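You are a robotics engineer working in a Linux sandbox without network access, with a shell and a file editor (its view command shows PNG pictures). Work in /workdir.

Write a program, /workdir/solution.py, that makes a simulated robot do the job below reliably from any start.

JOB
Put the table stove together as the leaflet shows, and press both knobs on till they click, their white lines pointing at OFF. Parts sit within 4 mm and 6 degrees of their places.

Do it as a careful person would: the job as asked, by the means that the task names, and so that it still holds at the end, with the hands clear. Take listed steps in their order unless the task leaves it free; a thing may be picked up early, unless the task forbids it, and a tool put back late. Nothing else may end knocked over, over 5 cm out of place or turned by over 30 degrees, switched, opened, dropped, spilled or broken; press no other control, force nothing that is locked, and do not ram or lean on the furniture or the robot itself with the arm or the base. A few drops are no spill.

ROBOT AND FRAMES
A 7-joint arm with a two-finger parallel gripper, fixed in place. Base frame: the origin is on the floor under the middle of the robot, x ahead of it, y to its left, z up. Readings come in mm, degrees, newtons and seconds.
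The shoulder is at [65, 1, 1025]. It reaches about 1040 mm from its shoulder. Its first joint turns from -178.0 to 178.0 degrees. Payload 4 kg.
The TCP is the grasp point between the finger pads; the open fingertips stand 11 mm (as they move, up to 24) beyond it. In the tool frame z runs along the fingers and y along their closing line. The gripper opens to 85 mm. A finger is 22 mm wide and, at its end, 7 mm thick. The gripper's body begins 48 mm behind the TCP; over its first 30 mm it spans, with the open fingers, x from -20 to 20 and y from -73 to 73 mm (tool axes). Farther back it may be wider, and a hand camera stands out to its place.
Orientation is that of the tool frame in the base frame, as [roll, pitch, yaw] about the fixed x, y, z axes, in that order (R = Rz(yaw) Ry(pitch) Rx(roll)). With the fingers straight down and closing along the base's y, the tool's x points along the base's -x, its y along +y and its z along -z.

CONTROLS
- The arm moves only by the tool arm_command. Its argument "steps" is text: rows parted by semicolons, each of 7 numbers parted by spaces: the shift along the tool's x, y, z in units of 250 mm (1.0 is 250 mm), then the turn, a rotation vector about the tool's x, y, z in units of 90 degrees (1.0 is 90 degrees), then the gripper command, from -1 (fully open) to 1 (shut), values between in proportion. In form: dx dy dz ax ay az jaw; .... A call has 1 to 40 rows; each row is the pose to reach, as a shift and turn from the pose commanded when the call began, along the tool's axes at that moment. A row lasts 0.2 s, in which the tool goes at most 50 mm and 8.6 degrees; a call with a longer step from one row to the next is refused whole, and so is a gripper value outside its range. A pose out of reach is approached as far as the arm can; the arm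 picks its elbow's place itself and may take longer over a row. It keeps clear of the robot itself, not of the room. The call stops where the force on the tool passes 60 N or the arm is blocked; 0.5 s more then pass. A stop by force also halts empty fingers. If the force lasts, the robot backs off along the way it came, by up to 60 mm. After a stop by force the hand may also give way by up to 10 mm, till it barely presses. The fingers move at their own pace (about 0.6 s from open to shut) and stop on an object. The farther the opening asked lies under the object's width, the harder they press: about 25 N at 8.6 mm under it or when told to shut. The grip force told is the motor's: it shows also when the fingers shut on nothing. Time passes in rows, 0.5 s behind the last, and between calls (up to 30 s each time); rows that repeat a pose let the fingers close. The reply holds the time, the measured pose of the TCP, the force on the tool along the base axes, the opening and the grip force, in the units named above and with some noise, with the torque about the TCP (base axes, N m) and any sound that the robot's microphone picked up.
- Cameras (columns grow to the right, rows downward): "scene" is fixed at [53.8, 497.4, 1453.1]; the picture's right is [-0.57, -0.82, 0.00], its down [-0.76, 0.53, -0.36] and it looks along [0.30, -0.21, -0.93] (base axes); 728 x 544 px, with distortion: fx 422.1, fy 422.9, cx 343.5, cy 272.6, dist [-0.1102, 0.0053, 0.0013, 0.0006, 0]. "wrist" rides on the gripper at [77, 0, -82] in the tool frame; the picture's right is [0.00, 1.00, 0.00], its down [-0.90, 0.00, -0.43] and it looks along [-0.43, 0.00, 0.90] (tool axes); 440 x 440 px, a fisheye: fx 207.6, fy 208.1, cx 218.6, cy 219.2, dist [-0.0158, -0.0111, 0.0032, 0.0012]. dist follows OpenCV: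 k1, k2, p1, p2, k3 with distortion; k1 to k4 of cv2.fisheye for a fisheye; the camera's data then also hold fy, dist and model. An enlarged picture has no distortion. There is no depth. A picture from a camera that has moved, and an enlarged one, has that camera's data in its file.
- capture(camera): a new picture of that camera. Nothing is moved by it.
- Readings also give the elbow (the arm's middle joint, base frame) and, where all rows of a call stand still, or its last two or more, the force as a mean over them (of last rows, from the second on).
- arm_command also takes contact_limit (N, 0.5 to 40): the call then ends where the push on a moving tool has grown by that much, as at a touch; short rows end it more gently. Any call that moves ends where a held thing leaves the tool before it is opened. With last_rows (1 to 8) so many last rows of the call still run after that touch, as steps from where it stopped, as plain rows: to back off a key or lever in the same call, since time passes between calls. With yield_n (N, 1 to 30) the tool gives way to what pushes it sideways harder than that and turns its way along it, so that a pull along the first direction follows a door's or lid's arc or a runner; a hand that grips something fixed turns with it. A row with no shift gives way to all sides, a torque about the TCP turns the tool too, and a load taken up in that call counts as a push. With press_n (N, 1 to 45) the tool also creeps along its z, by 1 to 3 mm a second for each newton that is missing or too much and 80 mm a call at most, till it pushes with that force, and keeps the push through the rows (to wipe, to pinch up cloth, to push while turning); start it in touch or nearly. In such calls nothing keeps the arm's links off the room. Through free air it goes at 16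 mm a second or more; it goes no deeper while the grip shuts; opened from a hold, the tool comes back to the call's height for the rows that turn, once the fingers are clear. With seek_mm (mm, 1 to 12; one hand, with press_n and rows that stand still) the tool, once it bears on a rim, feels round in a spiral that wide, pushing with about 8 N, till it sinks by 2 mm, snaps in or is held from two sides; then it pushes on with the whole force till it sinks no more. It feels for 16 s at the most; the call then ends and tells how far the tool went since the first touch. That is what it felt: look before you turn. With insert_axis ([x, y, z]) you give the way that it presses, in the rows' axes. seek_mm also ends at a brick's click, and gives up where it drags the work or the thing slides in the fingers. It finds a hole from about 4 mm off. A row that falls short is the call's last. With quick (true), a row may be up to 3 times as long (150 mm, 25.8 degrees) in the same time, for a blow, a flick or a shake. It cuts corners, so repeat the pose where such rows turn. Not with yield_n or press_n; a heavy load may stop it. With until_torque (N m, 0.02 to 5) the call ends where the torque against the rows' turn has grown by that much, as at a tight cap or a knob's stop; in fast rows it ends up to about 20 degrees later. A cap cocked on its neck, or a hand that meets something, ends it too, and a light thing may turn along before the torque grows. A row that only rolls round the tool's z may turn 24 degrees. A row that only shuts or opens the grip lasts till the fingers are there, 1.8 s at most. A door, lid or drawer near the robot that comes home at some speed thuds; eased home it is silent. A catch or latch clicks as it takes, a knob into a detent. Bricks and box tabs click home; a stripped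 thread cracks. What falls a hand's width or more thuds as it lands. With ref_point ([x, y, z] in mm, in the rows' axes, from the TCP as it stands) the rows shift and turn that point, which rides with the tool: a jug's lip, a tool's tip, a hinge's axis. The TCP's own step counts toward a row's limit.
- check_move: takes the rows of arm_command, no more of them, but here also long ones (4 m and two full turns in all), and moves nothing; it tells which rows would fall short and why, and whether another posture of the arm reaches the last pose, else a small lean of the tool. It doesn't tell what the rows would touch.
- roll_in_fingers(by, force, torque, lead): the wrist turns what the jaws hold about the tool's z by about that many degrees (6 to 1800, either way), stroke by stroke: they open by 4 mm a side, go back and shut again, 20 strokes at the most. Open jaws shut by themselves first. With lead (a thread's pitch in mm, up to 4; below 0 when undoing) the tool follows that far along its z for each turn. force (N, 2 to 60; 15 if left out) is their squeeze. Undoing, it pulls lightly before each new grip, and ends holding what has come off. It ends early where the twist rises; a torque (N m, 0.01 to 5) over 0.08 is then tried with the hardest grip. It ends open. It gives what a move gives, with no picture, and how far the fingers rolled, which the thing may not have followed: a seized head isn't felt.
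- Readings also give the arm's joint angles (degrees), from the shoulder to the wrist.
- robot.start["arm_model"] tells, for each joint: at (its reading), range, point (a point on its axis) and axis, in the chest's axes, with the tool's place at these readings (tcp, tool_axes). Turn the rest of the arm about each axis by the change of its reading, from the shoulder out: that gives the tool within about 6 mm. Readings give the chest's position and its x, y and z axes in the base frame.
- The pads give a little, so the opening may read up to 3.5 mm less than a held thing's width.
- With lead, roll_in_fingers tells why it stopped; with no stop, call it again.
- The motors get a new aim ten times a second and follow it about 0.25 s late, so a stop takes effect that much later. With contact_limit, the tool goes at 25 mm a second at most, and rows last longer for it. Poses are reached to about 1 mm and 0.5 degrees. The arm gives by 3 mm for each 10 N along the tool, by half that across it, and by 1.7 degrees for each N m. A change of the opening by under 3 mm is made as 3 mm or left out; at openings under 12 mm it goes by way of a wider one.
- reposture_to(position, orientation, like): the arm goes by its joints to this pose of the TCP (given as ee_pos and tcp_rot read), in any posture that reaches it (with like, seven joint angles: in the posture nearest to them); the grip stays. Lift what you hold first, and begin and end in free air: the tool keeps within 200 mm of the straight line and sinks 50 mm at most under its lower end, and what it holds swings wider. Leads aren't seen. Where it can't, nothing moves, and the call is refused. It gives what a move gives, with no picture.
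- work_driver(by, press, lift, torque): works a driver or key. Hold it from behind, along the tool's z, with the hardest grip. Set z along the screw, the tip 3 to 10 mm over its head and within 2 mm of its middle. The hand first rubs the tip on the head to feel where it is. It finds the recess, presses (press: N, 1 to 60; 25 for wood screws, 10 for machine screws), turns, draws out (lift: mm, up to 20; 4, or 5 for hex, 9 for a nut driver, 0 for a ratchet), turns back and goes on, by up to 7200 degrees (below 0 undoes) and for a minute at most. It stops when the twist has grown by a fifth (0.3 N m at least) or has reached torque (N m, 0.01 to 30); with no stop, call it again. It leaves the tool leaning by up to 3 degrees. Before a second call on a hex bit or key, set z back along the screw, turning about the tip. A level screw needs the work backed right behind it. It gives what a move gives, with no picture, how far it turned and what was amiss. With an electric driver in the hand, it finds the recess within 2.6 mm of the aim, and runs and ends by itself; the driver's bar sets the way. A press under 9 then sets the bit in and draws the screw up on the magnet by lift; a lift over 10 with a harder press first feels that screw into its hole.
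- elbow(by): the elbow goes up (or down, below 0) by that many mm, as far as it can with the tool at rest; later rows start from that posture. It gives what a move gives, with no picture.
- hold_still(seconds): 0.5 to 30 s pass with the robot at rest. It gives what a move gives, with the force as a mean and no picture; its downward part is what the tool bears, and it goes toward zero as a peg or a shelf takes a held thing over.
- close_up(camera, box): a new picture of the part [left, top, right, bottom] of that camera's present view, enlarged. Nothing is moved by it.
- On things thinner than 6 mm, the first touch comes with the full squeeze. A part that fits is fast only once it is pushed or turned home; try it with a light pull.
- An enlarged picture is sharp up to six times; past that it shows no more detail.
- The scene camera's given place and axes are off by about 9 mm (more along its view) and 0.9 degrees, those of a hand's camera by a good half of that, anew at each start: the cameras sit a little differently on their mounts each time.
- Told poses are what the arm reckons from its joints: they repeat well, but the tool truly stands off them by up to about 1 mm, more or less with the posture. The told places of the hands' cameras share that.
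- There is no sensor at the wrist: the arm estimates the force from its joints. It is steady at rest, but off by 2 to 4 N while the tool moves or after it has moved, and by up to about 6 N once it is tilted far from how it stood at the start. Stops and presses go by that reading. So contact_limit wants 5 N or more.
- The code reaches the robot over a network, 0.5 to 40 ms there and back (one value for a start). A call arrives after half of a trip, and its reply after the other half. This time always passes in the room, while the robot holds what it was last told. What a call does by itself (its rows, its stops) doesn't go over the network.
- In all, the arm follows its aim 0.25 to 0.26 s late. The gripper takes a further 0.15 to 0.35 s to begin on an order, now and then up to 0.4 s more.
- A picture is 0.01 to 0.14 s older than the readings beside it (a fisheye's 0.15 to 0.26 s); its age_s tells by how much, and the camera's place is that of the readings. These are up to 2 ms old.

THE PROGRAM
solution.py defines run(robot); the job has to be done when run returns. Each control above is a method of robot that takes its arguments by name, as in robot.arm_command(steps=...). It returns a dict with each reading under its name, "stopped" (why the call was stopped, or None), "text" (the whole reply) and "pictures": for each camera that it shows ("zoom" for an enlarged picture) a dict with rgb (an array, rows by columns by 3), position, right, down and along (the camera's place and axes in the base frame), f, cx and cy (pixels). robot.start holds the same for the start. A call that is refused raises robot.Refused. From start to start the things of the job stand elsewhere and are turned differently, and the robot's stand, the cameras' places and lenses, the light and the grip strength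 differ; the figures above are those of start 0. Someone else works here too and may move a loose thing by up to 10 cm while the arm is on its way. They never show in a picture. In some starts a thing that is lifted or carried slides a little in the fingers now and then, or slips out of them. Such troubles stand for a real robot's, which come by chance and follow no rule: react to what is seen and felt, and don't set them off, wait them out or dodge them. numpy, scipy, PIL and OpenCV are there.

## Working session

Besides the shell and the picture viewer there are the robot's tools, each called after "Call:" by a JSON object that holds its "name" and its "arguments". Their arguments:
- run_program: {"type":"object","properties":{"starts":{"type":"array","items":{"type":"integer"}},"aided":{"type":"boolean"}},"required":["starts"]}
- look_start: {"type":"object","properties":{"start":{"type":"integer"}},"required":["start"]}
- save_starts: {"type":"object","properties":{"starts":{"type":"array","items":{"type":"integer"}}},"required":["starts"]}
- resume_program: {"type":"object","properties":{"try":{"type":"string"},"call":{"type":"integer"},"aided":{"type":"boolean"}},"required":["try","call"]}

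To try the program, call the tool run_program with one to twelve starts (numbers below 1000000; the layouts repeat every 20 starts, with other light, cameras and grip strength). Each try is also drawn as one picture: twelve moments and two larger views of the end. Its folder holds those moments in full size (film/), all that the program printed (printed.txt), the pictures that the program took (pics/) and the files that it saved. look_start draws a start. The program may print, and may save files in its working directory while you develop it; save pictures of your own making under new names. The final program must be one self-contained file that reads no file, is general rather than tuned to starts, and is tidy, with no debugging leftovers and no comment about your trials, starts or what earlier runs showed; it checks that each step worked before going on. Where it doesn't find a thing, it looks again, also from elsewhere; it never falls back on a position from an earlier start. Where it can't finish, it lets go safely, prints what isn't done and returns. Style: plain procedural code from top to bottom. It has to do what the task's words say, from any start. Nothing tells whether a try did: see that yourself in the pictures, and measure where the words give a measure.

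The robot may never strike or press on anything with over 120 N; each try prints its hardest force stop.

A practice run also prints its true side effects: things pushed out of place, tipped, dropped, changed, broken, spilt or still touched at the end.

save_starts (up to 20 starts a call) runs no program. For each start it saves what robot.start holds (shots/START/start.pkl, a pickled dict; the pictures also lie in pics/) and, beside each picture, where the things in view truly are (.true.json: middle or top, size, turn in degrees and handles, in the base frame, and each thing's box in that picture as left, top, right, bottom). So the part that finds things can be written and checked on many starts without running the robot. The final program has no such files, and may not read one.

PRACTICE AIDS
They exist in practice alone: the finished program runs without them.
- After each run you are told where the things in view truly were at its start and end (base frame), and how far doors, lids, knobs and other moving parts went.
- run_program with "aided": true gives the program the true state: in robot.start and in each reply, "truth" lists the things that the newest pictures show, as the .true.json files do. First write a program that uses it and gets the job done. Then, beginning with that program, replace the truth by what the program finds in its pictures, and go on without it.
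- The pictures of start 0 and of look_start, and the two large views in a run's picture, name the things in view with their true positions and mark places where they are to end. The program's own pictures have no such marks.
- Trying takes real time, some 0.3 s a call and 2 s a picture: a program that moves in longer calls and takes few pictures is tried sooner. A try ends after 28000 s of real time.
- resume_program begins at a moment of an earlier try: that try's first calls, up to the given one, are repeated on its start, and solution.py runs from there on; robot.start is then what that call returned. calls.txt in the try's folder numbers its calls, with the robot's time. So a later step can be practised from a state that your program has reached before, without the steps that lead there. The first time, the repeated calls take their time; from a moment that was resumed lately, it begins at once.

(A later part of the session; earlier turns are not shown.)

```bash
cd /workdir && cat build.sh && wc -l src/*.py && cat src/a_motion.py
```

```text
#!/bin/bash
cd /workdir; cat src/a_motion.py src/b_shapes.py src/c_vision.py src/d_look.py src/f_fallen.py src/e_job.py > solution.py
[ "$1" = final ] || cat src/z_dev.py $2 >> solution.py
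python3 -m py_compile solution.py && wc -l solution.py
  147 src/a_motion.py
  131 src/b_shapes.py
  226 src/c_vision.py
  283 src/d_look.py
  130 src/dev_aided.py
  385 src/e_job.py
  108 src/f_fallen.py
   68 src/z_dev.py
 1478 total
import cv2
import numpy as np
from scipy.optimize import least_squares
from scipy.spatial.transform import Rotation

UP = np.array([0.0, 0.0, 1.0])
WRIST_BACK = 310.0            # from the TCP back to the middle of the wrist
UPPER_ARM, FOREARM = 421.0, 314.0
REACH = (270.0, 712.0)        # comfortable distances from the shoulder to the wrist

state = {}                    # the hand, the camera's mount, the stove and the loose things, as last seen


# ---------------------------------------------------------------- geometry

def unit(angle):
    return np.array([np.cos(np.radians(angle)), np.sin(np.radians(angle)), 0.0])


def wrap(angle, period=360.0):
    return (angle + period / 2) % period - period / 2


def angle_of(v):
    return np.degrees(np.arctan2(v[1], v[0]))


def turn(vector):
    return Rotation.from_rotvec(vector, degrees=True).as_matrix()


def spin(angle):
    return turn(UP * angle)


def level(axes):
    """The same axes, set upright by the shortest turn."""
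    return turn(np.degrees(np.cross(axes[:, 2], UP))) @ axes


def tilt_of(axes):
    return np.degrees(np.arccos(np.clip(axes[2, 2], -1, 1)))


def outward(p):
    return angle_of(p - state["shoulder"])


def hand_axes(heading, lean):
    """Tool axes with the camera on the side of `heading` and the fingers leaning that way."""
    z = unit(heading) * np.sin(np.radians(lean)) - UP * np.cos(np.radians(lean))
    x = unit(heading) * np.cos(np.radians(lean)) + UP * np.sin(np.radians(lean))
    return np.column_stack([x, np.cross(z, x), z])


def heading_of(axes):
    return angle_of(np.cross(UP, axes[:, 1]))


def tip_length(gap):
    """How far the fingertips stand beyond the TCP at this opening."""
    return np.sqrt(57.15 ** 2 - (gap / 2 - 4.9) ** 2) - 32.9


def out_of_reach(p, axes):
    """By how much a pose is too far or too near, bends the wrist too much, or sets the upper arm upright,
    where the elbow may swing round."""
    wrist = p - WRIST_BACK * axes[:, 2] - state["shoulder"]
    span = np.linalg.norm(wrist)
    bend = np.arccos(np.clip((UPPER_ARM ** 2 + span ** 2 - FOREARM ** 2) / (2 * UPPER_ARM * span), -1, 1))
    slant = np.arccos(wrist[2] / span) - bend
    forearm = wrist - UPPER_ARM * (unit(angle_of(wrist)) * np.sin(slant) + UP * np.cos(slant))
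    flex = np.degrees(np.arccos(np.clip(forearm @ axes[:, 2] / np.linalg.norm(forearm), -1, 1)))
    return max(0.0, REACH[0] - span, span - REACH[1]) + 3 * max(0.0, 9 - np.degrees(slant), flex - 114)


# ---------------------------------------------------------------- moving

def note(reply):
    """Keep the readings of a reply."""
    state["p"] = np.array(reply["ee_pos"], float)
    state["R"] = Rotation.from_euler("xyz", reply["tcp_rot"], degrees=True).as_matrix()
    state["gap"] = reply["finger_gap"]
    state["force"] = np.array(reply["ft_force"], float)
    state["joints"] = reply["joint angles"]
    state["clicked"] |= any(sound in reply.get("text", "").partition("heard")[2] for sound in ("snap", "click"))
    return reply


def send(robot, poses, **options):
    """Run through poses (position, axes), taken relative to the hand's measured pose."""
    p, R = state["p"], state["R"]
    rows = [[*(R.T @ (q - p) / 250), *(Rotation.from_matrix(R.T @ Q).as_rotvec(degrees=True) / 90), state["jaw"]]
            for q, Q in poses]
    steps = "; ".join(" ".join(f"{v:.6f}" for v in row) for row in rows)
    return note(robot.arm_command(steps=steps, **options))


def move(robot, p, axes=None, step=40.0, **options):
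    """Go straight to a pose, turning the way round that the wrist allows. Returns why it stopped, or None."""
    axes = state["R"] if axes is None else axes
    for _ in range(8):
        p0, R0 = state["p"], state["R"]
        twist0 = state["joints"][6] + wrap(heading_of(R0) - outward(p0) - state["joints"][6])
        twist1 = twist0 + wrap(heading_of(axes) - outward(p) - twist0)
        if abs(twist1) > max(186, abs(twist0) + 8):
            twist1 = wrap(twist1)
        swing = twist1 - twist0 + wrap(outward(p) - outward(p0))
        tilt = Rotation.from_matrix(R0.T @ spin(-swing) @ axes).as_rotvec(degrees=True)
        n = int(max(1, np.ceil(np.linalg.norm(p - p0) / step), np.ceil((abs(swing) + np.linalg.norm(tilt)) / 7.5)))
        poses = [(p0 + (p - p0) * s, spin(swing * s) @ R0 @ turn(tilt * s)) for s in np.arange(1, n + 1) / n]
        rows = 20 if abs(swing) > 120 else 40
        stopped = send(robot, poses[:rows], **options)["stopped"]
        if not stopped and np.linalg.norm(state["p"] - poses[:rows][-1][0]) > 6:
            stopped = "the arm falls short"
        if stopped or n <= rows:
            return stopped
    return "the hand does not get there"


def settle(robot, p, axes, within=0.35):
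    """Trim away what the arm has fallen short of a pose close by."""
    for _ in range(3):
        off = Rotation.from_matrix(state["R"].T @ axes).magnitude()
        if np.linalg.norm(p - state["p"]) < within and np.degrees(off) < 0.35:
            break
        stopped = move(robot, p, axes)
        if stopped:
            return stopped
    return None


def move_by_joints(robot, p, axes):
    """Go to a pose in free air, ending in the arm's plain posture with the elbow up."""
    angles = Rotation.from_matrix(axes).as_euler("xyz", degrees=True)
    plain = [outward(p), 25, 0, 70, 0, 85, wrap(heading_of(axes) - outward(p))]
    note(robot.reposture_to(position=p.tolist(), orientation=angles.tolist(), like=[float(q) for q in plain]))


def set_gap(robot, gap, wait=True):
    state["jaw"] = float(np.clip(1 - 2 * gap / 85, -1, 1))
    if wait:
        send(robot, [(state["p"], state["R"])] * 4)


def rest(robot):
    note(robot.hold_still(seconds=0.5))
```

```bash
cd /workdir && cat src/b_shapes.py && cat src/c_vision.py
```

```text
# ---------------------------------------------------------------- shapes of the things, as edges seen from above
# An edge point has up to four places; the one that forms the outline from the camera is used. Its normal points
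# away from the material, and its sign tells whether the picture gets brighter (+1) or darker (-1) that way.

def edge(base, normal, profile, sign):
    profile = np.array(list(profile) + [profile[-1]] * (4 - len(profile)), float)
    places = base[:, None] + normal[:, None] * profile[None, :, :1] + UP * profile[None, :, 1:]
    return places, normal, np.full(len(base), sign)


def circle(profile, sign=0, count=40, at=(0, 0)):
    """A round outline from (radius, height) pairs; negative radii make it the outline of a hole."""
    normal = np.array([unit(a) for a in np.arange(count) * 360 / count])
    return edge(np.tile([*at, 0.0], (count, 1)), normal, profile, sign)


def line(facing, offset, span, heights, sign, count):
    """A straight edge that faces a direction, `offset` from the middle and reaching over `span` to its left."""
    base = np.outer(np.linspace(*span, count), unit(facing + 90))
    return edge(base, np.tile(unit(facing), (count, 1)), [(offset, z) for z in heights], sign)


def shape(channel, *edges):
    places, normals, signs = (np.concatenate(part) for part in zip(*edges))
    return {"channel": channel, "places": places, "normals": normals, "signs": signs}


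def cup_shape(r):
    return shape("pale", circle([(8.85, 24.5)], 1, 48), circle([(r - 5.1, 31.15)], 0, 32),
                 circle([(r - 4.1, 32.15)], 0, 32), circle([(r, 31.6)], 0, 32))


def head_shape(r):
    ports = [circle([(0.72, 17)], 1, 4, unit(a)[:2] * (r - 3.4)) for a in range(0, 360, 10)]
    return shape("red", circle([(r, 14.8)], 0, 48), *ports)


def support_arm(a):
    return [line(a + 90, 2.4, (-86, -45), (56, 63.3), 1, 8), line(a - 90, 2.4, (45, 86), (56, 63.3), 1, 8),
            line(a, 89.9, (-1, 1), (63.3,), 1, 3), line(a + 180, -42, (-1, 1), (56, 63.3), 1, 3)]


SUPPORT_RING = [circle([(79.6, 0), (79.6, 6)], 1, 48), circle([(-72.6, 0), (-72.6, 6)], 1, 48)]
KNOB_SKIRT = circle([(19.9, -0.3), (19.9, 2.9)], 1, 48)
KNOB_LINE = [line(90, 1.4, (-15, -4), (26.1,), -1, 10), line(-90, 1.4, (4, 15), (26.1,), -1, 10),
             line(0, 16.25, (-0.6, 0.6), (26.1,), -1, 6), line(180, -2.8, (-0.6, 0.6), (26.1,), -1, 6)]
SHAPES = {
    "tray": shape("pale", circle([(69.9, 12.5)], 0, 48), circle([(68.3, 12.1)], 0, 48), circle([(62.8, 2.1)], 0, 48),
                  circle([(24.5, 11.9)], 0, 24), circle([(21, 12.3)], 0, 24)),
    "large cup": cup_shape(29.5),
    "small cup": cup_shape(23.5),
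    "large head": head_shape(29.5),
    "small head": head_shape(23.5),
    "cap": shape("red", circle([(14, 7.6), (14, 16.7)], 1, 64)),
    "support": shape("red", SUPPORT_RING[0], *[e for a in (0, 90, 180, 270) for e in support_arm(a)]),
    "knob": shape("red", KNOB_SKIRT, *KNOB_LINE),
}
FROM_AFAR = {
    "support": shape("red", *SUPPORT_RING),
    "tray": shape("pale", circle([(69.2, 12.3)], 0, 40), circle([(62.8, 2.1)], 0, 40), circle([(22.5, 12)], 0, 16)),
    "large head": shape("brass", circle([(29.5, 14.8)], -1, 32), circle([(-10, 18)], -1, 8)),
    "small head": shape("brass", circle([(23.5, 14.8)], -1, 32)),
    "large cup": shape("pale", circle([(8.85, 24.5)], 1, 24), circle([(24.9, 31.5)], 0, 24), circle([(29.5, 31.6)], 0, 16)),
    "small cup": shape("pale", circle([(8.85, 24.5)], 1, 24), circle([(18.9, 31.5)], 0, 24), circle([(23.5, 31.6)], 0, 16)),
    "knob": shape("red", circle([(19.9, 0), (19.9, 2.9)], 1, 32)),
    "cap": shape("red", circle([(14, 7.6), (14, 16.7)], 1, 32)),
}



def drum(*profile):
    return np.array([unit(a) * r + UP * z for r, z in profile for a in range(0, 360, 10)])


def solid(width, middle, rests, *pieces):
    """A part as convex pieces round the point where it is `width` wide, with the tilts at which it can lie."""
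    return {"channel": "any", "width": width, "rests": rests, "pieces": [piece - UP * middle for piece in pieces],
            "signs": np.zeros(48)}


KNOB_BLADE = np.array([(x, y, z) for x in (-6, 6) for y in (-19, 19) for z in (3, 26)], float)
SOLIDS = {
    "cap": solid(28, 12, (180, 90, 62), drum((9, 0), (9.8, 1), (9.8, 7.6)), drum((14, 7.6), (14, 16.7), (9, 18.8))),
    "large head": solid(59, 10.5, (180, 90), drum((22, 0), (23.5, 1.5), (23.5, 6)), drum((29.5, 6), (29.5, 14.8), (26, 17), (15, 19))),
    "small head": solid(47, 10.5, (180, 90), drum((16, 0), (17.5, 1.5), (17.5, 6)), drum((23.5, 6), (23.5, 14.8), (20, 17), (12, 19))),
    "large cup": solid(59, 24, (180, 90, 50), drum((13, 0), (14.5, 1.5), (14.5, 13)), drum((26, 13), (29.5, 16), (29.5, 32))),
    "small cup": solid(47, 24, (180, 90, 55), drum((10, 0), (11.5, 1.5), (11.5, 13)), drum((20, 13), (23.5, 16), (23.5, 32))),
    "knob": solid(39, 14, (180, 121), drum((19.9, 0), (19.9, 2.9)), KNOB_BLADE),
}

# The stove's frame lies in the middle of its top; x runs to the small burner and y from the knobs to OFF.
STOVE_HALF = np.array([260.0, 135.0])
STOVE_HEIGHT = 70.0
LARGE_BURNER, SMALL_BURNER = (-135.0, 29.7), (135.0, 29.7)
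PANEL, LEFT_SPINDLE, RIGHT_SPINDLE = (0.0, -95.3), (-45.0, -95.3), (45.0, -95.3)


def dots(*spindles):
    return shape("pale", *[circle([(r, 0.2)], -1, 16, (x + dx, dy))
                           for x in spindles for r, dx, dy in ((4.95, -31.2, 1.95), (3.05, 0, -29.0))])


SHAPES["panel"] = dots(-45, 45)
SHAPES["dots"] = dots(0)
SHAPES["large tube"] = shape("pale", circle([(19, 13.8)], -1, 32), circle([(-15.5, 12.8)], -1, 32))
SHAPES["small tube"] = shape("pale", circle([(19, 13.8)], -1, 32), circle([(-12.4, 12.8)], -1, 32))
MARKS = [("panel", PANEL), ("large tube", LARGE_BURNER), ("small tube", SMALL_BURNER)]
STOVE_POSTS = [(LARGE_BURNER, 14, 19), (SMALL_BURNER, 14, 19), (LEFT_SPINDLE, 14, 3), (RIGHT_SPINDLE, 14, 3),
               ((270, 80), -25, 14)]
RED_LENGTH = 499.0
WORK_HEIGHT = 800.0

SIZES = {"tray": (70, 12.5), "large cup": (29.5, 32), "small cup": (23.5, 32), "large head": (29.5, 19),
         "small head": (23.5, 19), "cap": (14, 19), "support": (90, 64), "knob": (20, 26),
         "panel": (82, 0), "dots": (36, 0), "large tube": (19, 14), "small tube": (19, 14)}
TURNS = {"large head": np.arange(0, 10, 1.5), "small head": np.arange(0, 10, 1.5), "support": np.arange(0, 90, 1.5),
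         "knob": np.arange(0, 360, 4)}
GRIPS = {"tray": (48, 3.5), "large cup": (59, 17), "small cup": (47, 17), "large head": (59, 7), "small head": (47, 7),
         "cap": (28, 9), "support": (5, 48), "knob": (12, 11)}
SEATS = {"tray": (0, 14), "large cup": (2, 12), "small cup": (2, 12), "large head": (28, 7), "small head": (28, 7),
         "cap": (39, 9), "support": (0, 13), "knob": (1, 13)}
GOES_ON = {"tray": ("tube", 0), "large cup": ("tube", 0), "small cup": ("tube", 0), "large head": ("large cup", 2),
           "small head": ("small cup", 2), "cap": ("large head", 28), "support": ("tray", 0), "knob": ("dots", 0)}
OPENING = 15.0
SEATED = 2.8
SURVEY = [(-360, -10), (-330, -235), (0, -235), (330, -235), (360, -10)]
STEPS = [("tray", LARGE_BURNER), ("tray", SMALL_BURNER), ("large cup", LARGE_BURNER), ("small cup", SMALL_BURNER),
         ("large head", LARGE_BURNER), ("small head", SMALL_BURNER), ("cap", LARGE_BURNER),
         ("support", LARGE_BURNER), ("support", SMALL_BURNER), ("knob", LEFT_SPINDLE), ("knob", RIGHT_SPINDLE)]


# ---------------------------------------------------------------- cameras

def project(cam, points):
    d = points - cam["position"]
    x, y, z = d @ cam["right"], d @ cam["down"], d @ cam["along"]
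    if cam.get("model") == "fisheye":
        r = np.hypot(x, y) + 1e-9
        t = np.arctan2(r, z)
        scale = t * np.polyval([*cam["dist"][::-1], 1], t * t) / r
    else:
        scale = 1 / np.maximum(z, 1e-3)
        if cam.get("model") == "radial":
            r2 = (x * x + y * y) * scale ** 2
            scale = scale * np.where(r2 < 2.5, 1 + cam["dist"][0] * r2 + cam["dist"][1] * r2 * r2, 1e3)
    return np.stack([cam["cx"] + cam["f"] * x * scale, cam["cy"] + cam.get("fy", cam["f"]) * y * scale], -1)


def mounted(told, mount):
    """A hand camera's data, corrected by the shift and turn of its mount."""
    axes = np.column_stack([told["right"], told["down"], told["along"]])
    right, down, along = (axes @ turn(mount[3:])).T
    return {**told, "position": told["position"] + axes @ mount[:3], "right": right, "down": down, "along": along}


def hand_view(picture):
    """A picture of the hand camera, with the pose of the hand that took it."""
    axes = np.column_stack([picture["right"], picture["down"], picture["along"]]) @ state["camera axes"].T
    hand = picture["position"] - axes @ state["camera at"]
    return {**mounted(picture, state["mount"]), "told": picture, "hand": (hand, axes), "gap": state["gap"], "slopes": {}}


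def sample(image, uv):
    uv = np.clip(uv, -9, 9000).astype(np.float32)
    flat = uv.reshape(len(uv), -1, 2)
    return cv2.remap(image, flat[..., 0], flat[..., 1], cv2.INTER_LINEAR).reshape(uv.shape[:-1] + image.shape[2:])


def slopes(view, channel, blur):
    """Gradient of one colour channel, or of any that is steepest, scaled so that a step of 10 percent gives about 1."""
    if (channel, blur) in view["slopes"]:
        return view["slopes"][channel, blur]
    if channel == "any":
        each = np.array([slopes(view, one, blur) for one in ("red", "pale", "brass")])
        slope = np.take_along_axis(each, (each ** 2).sum(3, keepdims=True).argmax(0)[None], 0)[0]
    else:
        r, g, b = cv2.GaussianBlur(view["rgb"].astype(np.float32), (0, 0), 0.6).transpose(2, 0, 1) + 25
        image = {"red": np.log(r), "pale": np.log(g + b), "brass": np.log(g / b)}[channel]
        image = cv2.GaussianBlur(image, (0, 0), blur) * 25 * float(np.hypot(blur, 1.1))
        slope = np.dstack(np.gradient(image)[::-1])
    view["slopes"][channel, blur] = slope
    return slope


def behind_hand(view, points):
    """Which points the fingers or the gripper hide from the hand camera."""
    p, R = view["hand"]
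    eye, points = (view["position"] - p) @ R, (points - p) @ R
    tip, half = tip_length(view["gap"]), view["gap"] / 2
    z = np.linspace(-60, tip + 0.5, 40)
    share = (z - eye[2]) / np.maximum(points[:, 2:] - eye[2], 1)
    x, y = (abs(eye[k] + share * (points[:, k:k + 1] - eye[k])) for k in (0, 1))
    finger = (x < 12.5) & (y > half - 1) & (y < half + 9 + 0.5 * (tip - z))
    linkage = (z < tip - 38) & (x < 20) & (y > half * (z + 42) / 30 - 4) & (y < half + 36)
    return ((finger | linkage) & (share < 1.03)).any(1)


def behind_stove(view, points):
    """Which points the stove's body hides."""
    p, R = state["stove"]
    eye, points = (view["position"] - p) @ R, (points - p) @ R
    crossing = eye + (points - eye) * eye[2] / np.maximum(eye[2] - points[:, 2:], 1)
    return (points[:, 2] < -10) & (abs(crossing[:, :2]) < STOVE_HALF + 1).all(1)


# ---------------------------------------------------------------- matching a shape to a picture

def edges_from_above(view, model, pose):
    """The edge points of a standing shape: their places on the thing, their normals in the picture and their signs."""
    p, R = pose
    places, normals = model["places"], model["normals"]
    sight = (view["position"] - p) @ R - places[:, 0]
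    skew = (normals * sight).sum(1) / np.maximum(sight[:, 2], 1)
    pick = ((places * normals[:, None]).sum(2) - places[..., 2] * skew[:, None]).argmax(1)
    local = places[np.arange(len(pick)), pick]
    along = project(view, p + (local + np.cross(UP, normals)) @ R.T) - project(view, p + local @ R.T)
    return local, along[:, ::-1] * [-1, 1], model["signs"]


def silhouette(view, model, pose):
    """The same for a solid in any pose, from the hulls of its pieces in the picture."""
    pixels = [project(view, pose[0] + piece @ pose[1].T).astype(np.float32) for piece in model["pieces"]]
    orders = [cv2.convexHull(uv, returnPoints=False)[:, 0] for uv in pixels]
    rows = []
    for piece, uv, order, other in zip(model["pieces"], pixels, orders, (1, 0)):
        loop = np.hstack([piece, uv])[np.r_[order, order[0]]]
        along = np.diff(loop[:, 3:], axis=0)
        run = np.r_[0, np.cumsum(np.linalg.norm(along, axis=1))]
        marks = (np.arange(40) + 0.5) / 40 * run[-1]
        points = np.column_stack([np.interp(marks, run, column) for column in loop.T])
        clear = [cv2.pointPolygonTest(pixels[other][orders[other]], tuple(q), False) < 0 for q in points[:, 3:]]
        rows.append(np.hstack([points[:, :3], along[np.searchsorted(run, marks) - 1, ::-1] * [1, -1]])[clear])
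    rows = np.vstack(rows)
    return rows[:, :3], rows[:, 3:], np.zeros(len(rows))


def outline(view, model, pose):
    """The model's edge points in sight: their places on the thing, normals in the picture, signs, pixels per mm."""
    local, across, signs = (silhouette if "pieces" in model else edges_from_above)(view, model, pose)
    across = across / (np.linalg.norm(across, axis=1)[:, None] + 1e-9)
    points = pose[0] + local @ pose[1].T
    uv = project(view, points)
    seen = (uv > 3).all(1) & (uv < np.array(view["rgb"].shape[1::-1]) - 4).all(1)
    seen &= ~behind_hand(view, points) & ~behind_stove(view, points)
    return local[seen], across[seen], signs[seen], view["f"] / np.linalg.norm(pose[0] - view["position"])


def agreement(slope, across, signs):
    """From about 0 to 1: how well gradients bear out an edge with this normal and sign."""
    normal = slope[..., 0] * across[..., 0] + slope[..., 1] * across[..., 1]
    tangent = abs(slope[..., 0] * across[..., 1] - slope[..., 1] * across[..., 0])
    strength = np.where(signs == 0, abs(normal), normal * signs)
    return np.maximum(strength - tangent, -0.3 * abs(normal)) / (abs(normal) + tangent + 0.7)


def scan(view, model, pose, shifts, step):
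    """The model's score at a pose shifted by each of `shifts`, which lie `step` mm apart."""
    local, across, signs, scale = outline(view, model, pose)
    if len(local) < 0.3 * len(model["signs"]):
        return np.zeros(len(shifts))
    blur = max(0.75, round(2 * step * scale) / 4)
    uv = project(view, pose[0] + shifts[:, None] + local @ pose[1].T)
    score = agreement(sample(slopes(view, model["channel"], blur), uv), across, signs).sum(1)
    return score / max(len(local), 0.6 * len(model["signs"]))


def grid(reach, step):
    x, y = np.meshgrid(*[np.arange(-reach, reach + step / 2, step)] * 2)
    return np.column_stack([x.ravel(), y.ravel(), np.zeros(x.size)])


def best_of(views, model, poses, shifts, step):
    """The best of some poses, each shifted in every given way."""
    scores = np.mean([[scan(view, model, pose, shifts, step) for pose in poses] for view in views], 0)
    scores -= 0.002 * np.linalg.norm(shifts, axis=1)
    i, j = np.unravel_index(scores.argmax(), scores.shape)
    return poses[i][0] + shifts[j], poses[i][1]


def search(view, model, pose, reach, step=1.0, depths=(0,), turns=(0,)):
    """The best pose within `reach` mm to the sides, at some depths along the line of sight and some turns."""
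    sight = (pose[0] - view["position"]) / np.linalg.norm(pose[0] - view["position"])
    poses = [(pose[0] + depth * sight, spin(a) @ pose[1]) for depth in depths for a in turns]
    return best_of([view], model, poses, grid(reach, step), step)


def match(view, model, pose, reach):
    """Find each edge point in the picture within `reach` mm: its place on the thing, pixel, normal, and if found."""
    local, across, signs, scale = outline(view, model, pose)
    if len(local) == 0:
        return local, across, across, signs > 0, scale
    reach = max(reach * scale, 1.5)
    offsets = np.arange(-reach - 1, reach + 1.01, 0.25)
    uv = project(view, pose[0] + local @ pose[1].T)
    slope = sample(slopes(view, model["channel"], 1.0), uv[:, None] + offsets[:, None] * across[:, None])
    normal = (slope * across[:, None]).sum(2)
    strength = cv2.blur(np.where(signs[:, None] == 0, abs(normal), normal * signs[:, None]), (3, 1))
    peak = (strength > np.roll(strength, 1, 1)) & (strength >= np.roll(strength, -1, 1)) & (abs(offsets) <= reach)
    merit = peak * agreement(slope, across[:, None], signs[:, None]) * (1 - 0.4 * (offsets / reach) ** 2)
    best = merit.argmax(1)
    return local, uv + offsets[best, None] * across, across, merit.max(1) > 0.2, scale


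def misfit(cam, pose, local, uv, across, scale):
    return ((project(cam, pose[0] + local @ pose[1].T) - uv) * across).sum(1) / scale


def refine(view, model, pose, slack, frame=np.eye(3)):
    """Fit a pose to the edges, shifting and turning it along the axes of `frame` by about `slack` (mm and degrees).
    Returns the pose and the share of the edge points that were found in place."""
    def posed(x):
        d = x * np.array(slack)
        return pose[0] + frame @ d[:3], turn(frame @ d[3:]) @ pose[1]

    x = np.zeros(6)
    for reach in (2.0, 1.2, 0.7):
        local, uv, across, found, scale = match(view, model, posed(x), reach)
        if found.sum() < 8:
            return pose, 0.0
        data = local[found], uv[found], across[found], scale
        x = least_squares(lambda x: np.r_[misfit(view, posed(x), *data), 0.5 * x], x, loss="soft_l1", f_scale=0.2).x
    found = match(view, model, posed(x), 0.6)[3]
    return posed(x), found.sum() / max(len(found), 0.3 * len(model["signs"]))


def evenly_dark(view, pose):
    """Whether the cap's top is black all over, which tells it from holes and shadows."""
    ring = np.array([unit(a) for a in range(0, 360, 20)])
    top, around = (sample(view["rgb"], project(view, pose[0] + points @ pose[1].T))[:, 0]
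                   for points in (np.vstack([ring * r + UP * 18 for r in (3, 7, 11)]), ring * 19 + UP * 12))
    low, middle, high = np.percentile(top, (10, 50, 90))
    return high < 3 * low and middle < 0.75 * np.median(around)


def fit_in_hand(view, kind, pose):
    """Fit a held part, which has most likely stayed as it was but may have slid or swung between the pads."""
    (p, R), (hand, axes), model = pose, view["hand"], SHAPES[kind]
    sight = (p - view["position"]) / np.linalg.norm(p - view["position"])
    frame = np.column_stack([np.cross(axes[:, 1], sight), axes[:, 1], sight])
    pads = hand + axes[:, 2] * (tip_length(view["gap"]) - 6)
    swing, yaw = (0 if kind == "cap" else 12), (3 if kind in TURNS else 0)

    def guess(angle, depth, reach):
        shifts, swung = grid(reach, 0.7), turn(axes[:, 1] * angle)
        poses = [(pads + swung @ (p - pads) + sight * depth, swung @ R @ spin(a)) for a in {-yaw, 0, yaw}]
        return best_of([view], model, poses, shifts[abs(shifts[:, 1]) < 2.2] @ frame.T, 0.7)

    def merit(pose):
        change = np.linalg.norm(pose[0] - p) + np.degrees(np.linalg.norm(pose[1][:, 2] - R[:, 2]))
        return scan(view, model, pose, np.zeros((1, 3)), 0.3)[0] - 0.007 * change

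    same = refine(view, model, guess(0, 0, 2.1), (2, 2, 0.1, 0.1, 0.1, yaw), frame)
    guesses = sorted((guess(a, depth, 7) for a in range(-swing, swing + 1, 3) for depth in range(-6, 7, 3)), key=merit)
    fits = [refine(view, model, pose, (3, 2, 3, 1, 1 + swing / 4, yaw), frame) for pose in guesses[-4:] + [same[0]]]
    return max([same] + fits, key=lambda fit: merit(fit[0]))
```

```bash
cd /workdir && cat src/d_look.py
```

```text
# ---------------------------------------------------------------- looking

def look(robot, at=None, radius=0.0):
    """A picture of the hand camera: the whole of it, or an enlargement of a ball round a point."""
    if at is not None:
        axes = state["R"] @ state["camera axes"]
        lens = mounted({**state["lens"], "position": state["p"] + state["R"] @ state["camera at"],
                        **dict(zip(("right", "down", "along"), axes.T))}, state["mount"])
        sides = np.cross(at - lens["position"], axes.T[:2])
        sides *= radius / np.linalg.norm(sides, axis=1)[:, None]
        uv = project(lens, at + np.vstack([sides, -sides]))
        middle, half = (uv.min(0) + uv.max(0)) / 2, max(37, np.ptp(uv, axis=0).max() / 2)
        size = np.array(lens["rgb"].shape[1::-1])
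        if np.linalg.norm(middle - size / 2) + half < 0.55 * size[0] and half < 0.36 * size[0]:
            box = [int(v) for v in (*np.maximum(middle - half, 0), *np.minimum(middle + half, size))]
            return hand_view(robot.close_up(camera="wrist", box=box)["pictures"]["zoom"])
    return hand_view(robot.capture(camera="wrist")["pictures"]["wrist"])


def look_at(robot, kind, pose, margin=6.0):
    radius, height = SIZES[kind]
    return look(robot, pose[0] + pose[1][:, 2] * height / 2, np.hypot(radius, height / 2) + margin)


def viewpoint(at, distance, heading, lean):
    """The hand's pose for its camera to look at a point, leaning as near to `lean` as the arm's reach allows."""
    def pose(lean):
        axes = hand_axes(heading, lean)
        return at - axes @ (distance * state["camera axes"][:, 2] + state["camera at"]), axes

    return pose(min(range(-10, 50, 5), key=lambda a: abs(a - lean) + out_of_reach(*pose(a))))


def travel(robot, p, axes):
    """Take the empty hand to a pose over the top of everything that can stand on the stove."""
    z = state["stove"][0][2] + 120
    if abs(state["joints"][2]) > 65:
        move(robot, np.array([*state["p"][:2], max(state["p"][2], z + 50)]))
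        move_by_joints(robot, *viewpoint(beside_stove(0, -60, 300), 0, state["away"], 10))
    stopped = state["p"][2] < z - 5 and move(robot, np.array([*state["p"][:2], z]))
    stopped = stopped or move(robot, np.array([*p[:2], max(z, p[2])]), axes)
    if not stopped and p[2] < z:
        move(robot, p, axes, step=25)
    rest(robot)


def face(robot, at, distance, heading, lean):
    travel(robot, *viewpoint(at, distance, heading, lean))


def measure(robot, kind, pose, reach, turns=None, free=True):
    """Find a thing within `reach` mm of a pose; unless it is `free`, it stands upright at that height.
    Returns its pose and the share of its edges found."""
    view = look_at(robot, kind, pose, reach)
    turns = TURNS.get(kind, (0,)) if turns is None else turns
    if kind in FROM_AFAR and reach > 10:
        pose, reach = search(view, FROM_AFAR[kind], pose, reach, 1.5), 2.1
    pose = search(view, SHAPES[kind], pose, reach, 0.7, (-3, 0, 3) if free else (0,), turns)
    pose, quality = refine(view, SHAPES[kind], pose, (4, 4, *((2, 2.5, 2.5) if free else (0.1, 0, 0)), 3 * (kind in TURNS)))
    return pose, quality * (kind != "cap" or evenly_dark(view, pose))


# ---------------------------------------------------------------- the stove and the camera's mount

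def on_stove(at, z=0.0, yaw=0.0):
    p, R = state["stove"]
    return p + R @ np.array([*at, z]), R @ spin(yaw)


def seat_of(kind, at):
    return on_stove(at, SEATS[kind][0], {"support": 45, "knob": 90}.get(kind, 0))


def over_stove(p):
    return bool((abs((p - state["stove"][0]) @ state["stove"][1])[:2] < STOVE_HALF).all())


def at_a_seat(p):
    return any(np.linalg.norm((p - on_stove(at)[0])[:2]) < 15 for _, at in STEPS) and p[2] > state["stove"][0][2] - 15


def set_stove(p, yaw):
    """Keep the stove's pose, and the direction square to it that leads away from the robot."""
    state["stove"] = p, spin(yaw)
    state["away"] = outward(p) + wrap(yaw + 90 - outward(p), 180)


def table_height():
    return state["stove"][0][2] - STOVE_HEIGHT


def beside_stove(right, away, z):
    return state["stove"][0] + unit(state["away"] - 90) * right + unit(state["away"]) * away + UP * z


def red_patch(view, z):
    """The largest red patch that a picture shows at this height: its middle, direction, length and width."""
    points = UP * z + grid(1100, 4)
    side = int(np.sqrt(len(points)))
    sight = points - view["position"]
    r, g, b = sample(view["rgb"], project(view, points).reshape(side, side, 2)).reshape(-1, 3).T + 5.0
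    red = (r > 1.5 * g) & (g < 1.3 * b) & (sight @ view["along"] > 0.45 * np.linalg.norm(sight, axis=1))
    brush = cv2.getStructuringElement(cv2.MORPH_ELLIPSE, (11, 11))
    count, labels = cv2.connectedComponents(cv2.morphologyEx(red.astype(np.uint8).reshape(side, side), cv2.MORPH_OPEN, brush))
    if count < 2:
        return None
    largest = labels.ravel() == 1 + np.bincount(labels.ravel())[1:].argmax()
    middle, size, angle = cv2.minAreaRect(points[largest, :2].astype(np.float32))
    return np.array([*middle, z]), angle + 90 * (size[1] > size[0]), max(size) + 4, min(size) + 4


def see_stove(robot):
    """From above the stove, take its pose from its red top, and tell its front by the white dots round the spindles."""
    view = look(robot)
    patch = red_patch(view, state["stove"][0][2])
    if patch is None:
        return False
    middle, yaw, length, width = patch
    whole = 1.7 < length / width < 2.0 and 0.7 < length / RED_LENGTH < 1.4
    middle = view["position"] + (middle - view["position"]) * (RED_LENGTH / length if whole else 1)
    for way in (yaw, yaw + 180):
        set_stove(middle, way)
        view = look_at(robot, "panel", on_stove(PANEL), 25)
        pose = search(view, SHAPES["panel"], on_stove(PANEL), 25, 1.5, (-16, -8, 0, 8, 16), (-2, 0, 2))
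        (p, R), quality = refine(view, SHAPES["panel"], pose, (5, 5, 10, 0, 0, 3))
        if whole and quality > 0.7:
            set_stove(p - R @ np.array([*PANEL, 0]), angle_of(R[:, 0]))
            return True
    return False


def find_stove(robot):
    """Go where the scene camera, or else the hand camera, shows a large red patch, and make sure of it."""
    for bearing in (None, None, 45, 0, 90, -45):
        if bearing is None:
            view = robot.capture(camera="scene")["pictures"]["scene"]
        else:
            move_by_joints(robot, state["shoulder"] + unit(bearing) * 550 + UP * 50, hand_axes(bearing, 20))
            rest(robot)
            view = look(robot)
        patch = red_patch(view, WORK_HEIGHT)
        if patch is None or patch[2] < 200:
            continue
        set_stove(*patch[:2])
        for right, away in ((0, -15), (0, -15), (70, 15), (-70, -45)):
            pose = viewpoint(np.array([*beside_stove(right, away, 0)[:2], WORK_HEIGHT + 345]), 0, state["away"], 12)
            if out_of_reach(*pose) > 10:
                break
            move_by_joints(robot, *pose)
            rest(robot)
            if see_stove(robot):
                return True
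    return False


def check_stove(robot):
    """See whether the stove still stands where it did, and if it has been moved, take its new pose."""
    p, R = state["stove"]
    face(robot, beside_stove(0, -15, 335), 0, state["away"], 12)
    if not see_stove(robot) or np.linalg.norm(state["stove"][0] - p) + 200 * np.linalg.norm(state["stove"][1] - R) < 12:
        set_stove(p, angle_of(R[:, 0]))
    else:
        set_stove(np.array([*state["stove"][0][:2], p[2]]), angle_of(state["stove"][1][:, 0]))


def calibrate(robot):
    """Look at the stove's dots and tubes from all round, and solve for the stove's pose and the camera's mount."""
    guess = np.r_[state["mount"], state["stove"][0], angle_of(state["stove"][1][:, 0])]
    sightings = []

    def residuals(x):
        errors = [misfit(mounted(told, x[:6]), (x[6:9], spin(x[9])), *edges) * 6 / np.sqrt(len(edges[0]))
                  for told, edges in sightings]
        return np.concatenate(errors + [(x - guess) / (6, 6, 6, 0.7, 0.7, 0.7, 20, 20, 20, 5)])

    for twist, lean, back, distance in ((0, 25, 60, 230), (0, 45, 0, 260), (0, -5, 150, 200), (-90, 10, 110, 200),
                                        (90, 10, 110, 200), (165, 0, 130, 220)):
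        face(robot, beside_stove(0, -back, 0), distance, state["away"] + twist, lean)
        for kind, at in MARKS:
            view = look_at(robot, kind, on_stove(at), 14)
            pose = search(view, SHAPES[kind], on_stove(at), 18, 1.0, range(-18, 19, 6))
            pose, quality = refine(view, SHAPES[kind], pose, (5, 5, 5, 0, 0, 3 * (kind == "panel")))
            if quality > 0.75:
                local, uv, across, found, scale = match(view, SHAPES[kind], pose, 0.6)
                sightings.append((view["told"], (local[found] + [*at, 0], uv[found], across[found], scale)))
        solution = least_squares(residuals, guess)
        while np.sum(solution.fun ** 2) > 36 * len(sightings) + 40:
            ends = np.cumsum([0] + [len(edges[0]) for _, edges in sightings])
            sightings.pop(int(np.argmax([np.sum(solution.fun[a:b] ** 2) for a, b in zip(ends, ends[1:])])))
            solution = least_squares(residuals, guess)
        state["mount"] = solution.x[:6]
        set_stove(solution.x[6:9], solution.x[9])
    return len(sightings) >= 9


# ---------------------------------------------------------------- the loose parts

def apart(a, b):
    return np.linalg.norm((a["pose"][0] - b["pose"][0])[:2]) > 0.8 * (SIZES[a["kind"]][0] + SIZES[b["kind"]][0])


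def in_sight(view, thing, reach):
    """Whether a thing lies within `reach` of the point under the camera, with little of it hidden."""
    model = FROM_AFAR[thing["kind"]]
    near = np.linalg.norm((thing["pose"][0] - view["position"])[:2]) < reach
    return near and len(outline(view, model, thing["pose"])[0]) > 0.75 * len(model["signs"])


def distinct(things):
    """Of things that overlap, the likeliest. Large ones count for more, since their rings resemble small ones."""
    kept = []
    for thing in sorted(things, key=lambda thing: -thing["score"] - SIZES[thing["kind"]][0] / 300):
        if all(apart(thing, other) for other in kept):
            kept.append(thing)
    return kept


def tiles(view, reach):
    """Points on the table, 50 mm apart, that cover a circle under the camera."""
    below = np.array([*view["position"][:2], table_height()])
    return [below + shift for shift in grid(reach + 25, 50) if np.linalg.norm(shift) <= reach + 45]


def candidates(view, reach, sought):
    """The best place for each kind on each tile of the table under the camera; for the kind `sought`, of the stove too."""
    found = []
    for tile in tiles(view, reach):
        tries = [(kind, tile) for kind in FROM_AFAR]
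        if sought and over_stove(tile):
            tries.append((sought, tile + UP * STOVE_HEIGHT))
        for kind, p in tries:
            for span, step in ((25, 2.5), (3, 1.0)):
                scores = scan(view, FROM_AFAR[kind], (p, np.eye(3)), grid(span, step), step)
                p = p + grid(span, step)[scores.argmax()]
                if scores.max() < 0.25:
                    break
            if scores.max() > 0.3 and not at_a_seat(p):
                found.append({"kind": kind, "pose": (p, np.eye(3)), "score": scores.max()})
    return found


def look_around(robot, sought=None):
    """Bring the list of loose parts up to date with what lies under the camera. Whatever resembles the kind `sought`
    is judged by an enlarged picture."""
    view = look(robot)
    reach = 0.85 * (view["position"][2] - table_height())
    found = candidates(view, reach, sought)
    seen = [thing for thing in distinct(thing for thing in found if thing["score"] > 0.47)
            if thing["kind"] != sought and in_sight(view, thing, reach)]
    for thing in seen:
        if thing["kind"] in ("support", "knob"):
            thing["pose"] = search(view, SHAPES[thing["kind"]], thing["pose"], 2, 2.0, turns=TURNS[thing["kind"]][::2])
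    for thing in distinct(thing for thing in found if thing["kind"] == sought and in_sight(view, thing, reach))[:3]:
        pose, quality = measure(robot, sought, thing["pose"], 3, free=False)
        if quality > 0.58:
            seen.append({"kind": sought, "pose": pose, "score": 0.3 + quality})
    state["loose"] = distinct(seen + [thing for thing in state["loose"] if not in_sight(view, thing, reach - 15)])


def look_down(robot, at, twist=0, sought=None):
    face(robot, np.array([*at[:2], table_height() + 310]), 0, state["away"] + twist, 15)
    look_around(robot, sought)


def known(kind):
    return sorted((thing for thing in state["loose"] if thing["kind"] == kind), key=lambda thing: -thing["score"])


def seek_part(robot, kind, last):
    """Look for a part until one is known: round where it was last, all over the table, then from other sides."""
    spots = [] if last is None else [(last - unit(state["away"]) * 50, 0)]
    spots += [(beside_stove(*at, 0), 0) for at in SURVEY + [(0, -40)]]
    spots += [(beside_stove(right, away, 0), twist) for right, away, twist in
              ((-180, -310, 0), (180, -310, 0), (0, -200, 90), (-300, -200, -70), (300, -200, 70), (-340, 90, -30), (340, 90, 30))]
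    for spot, twist in spots:
        if known(kind):
            break
        look_down(robot, spot, twist, kind)
        if kind in state["dropped"] and kind in SOLIDS:
            stand_up(robot, kind)
    return known(kind)
```

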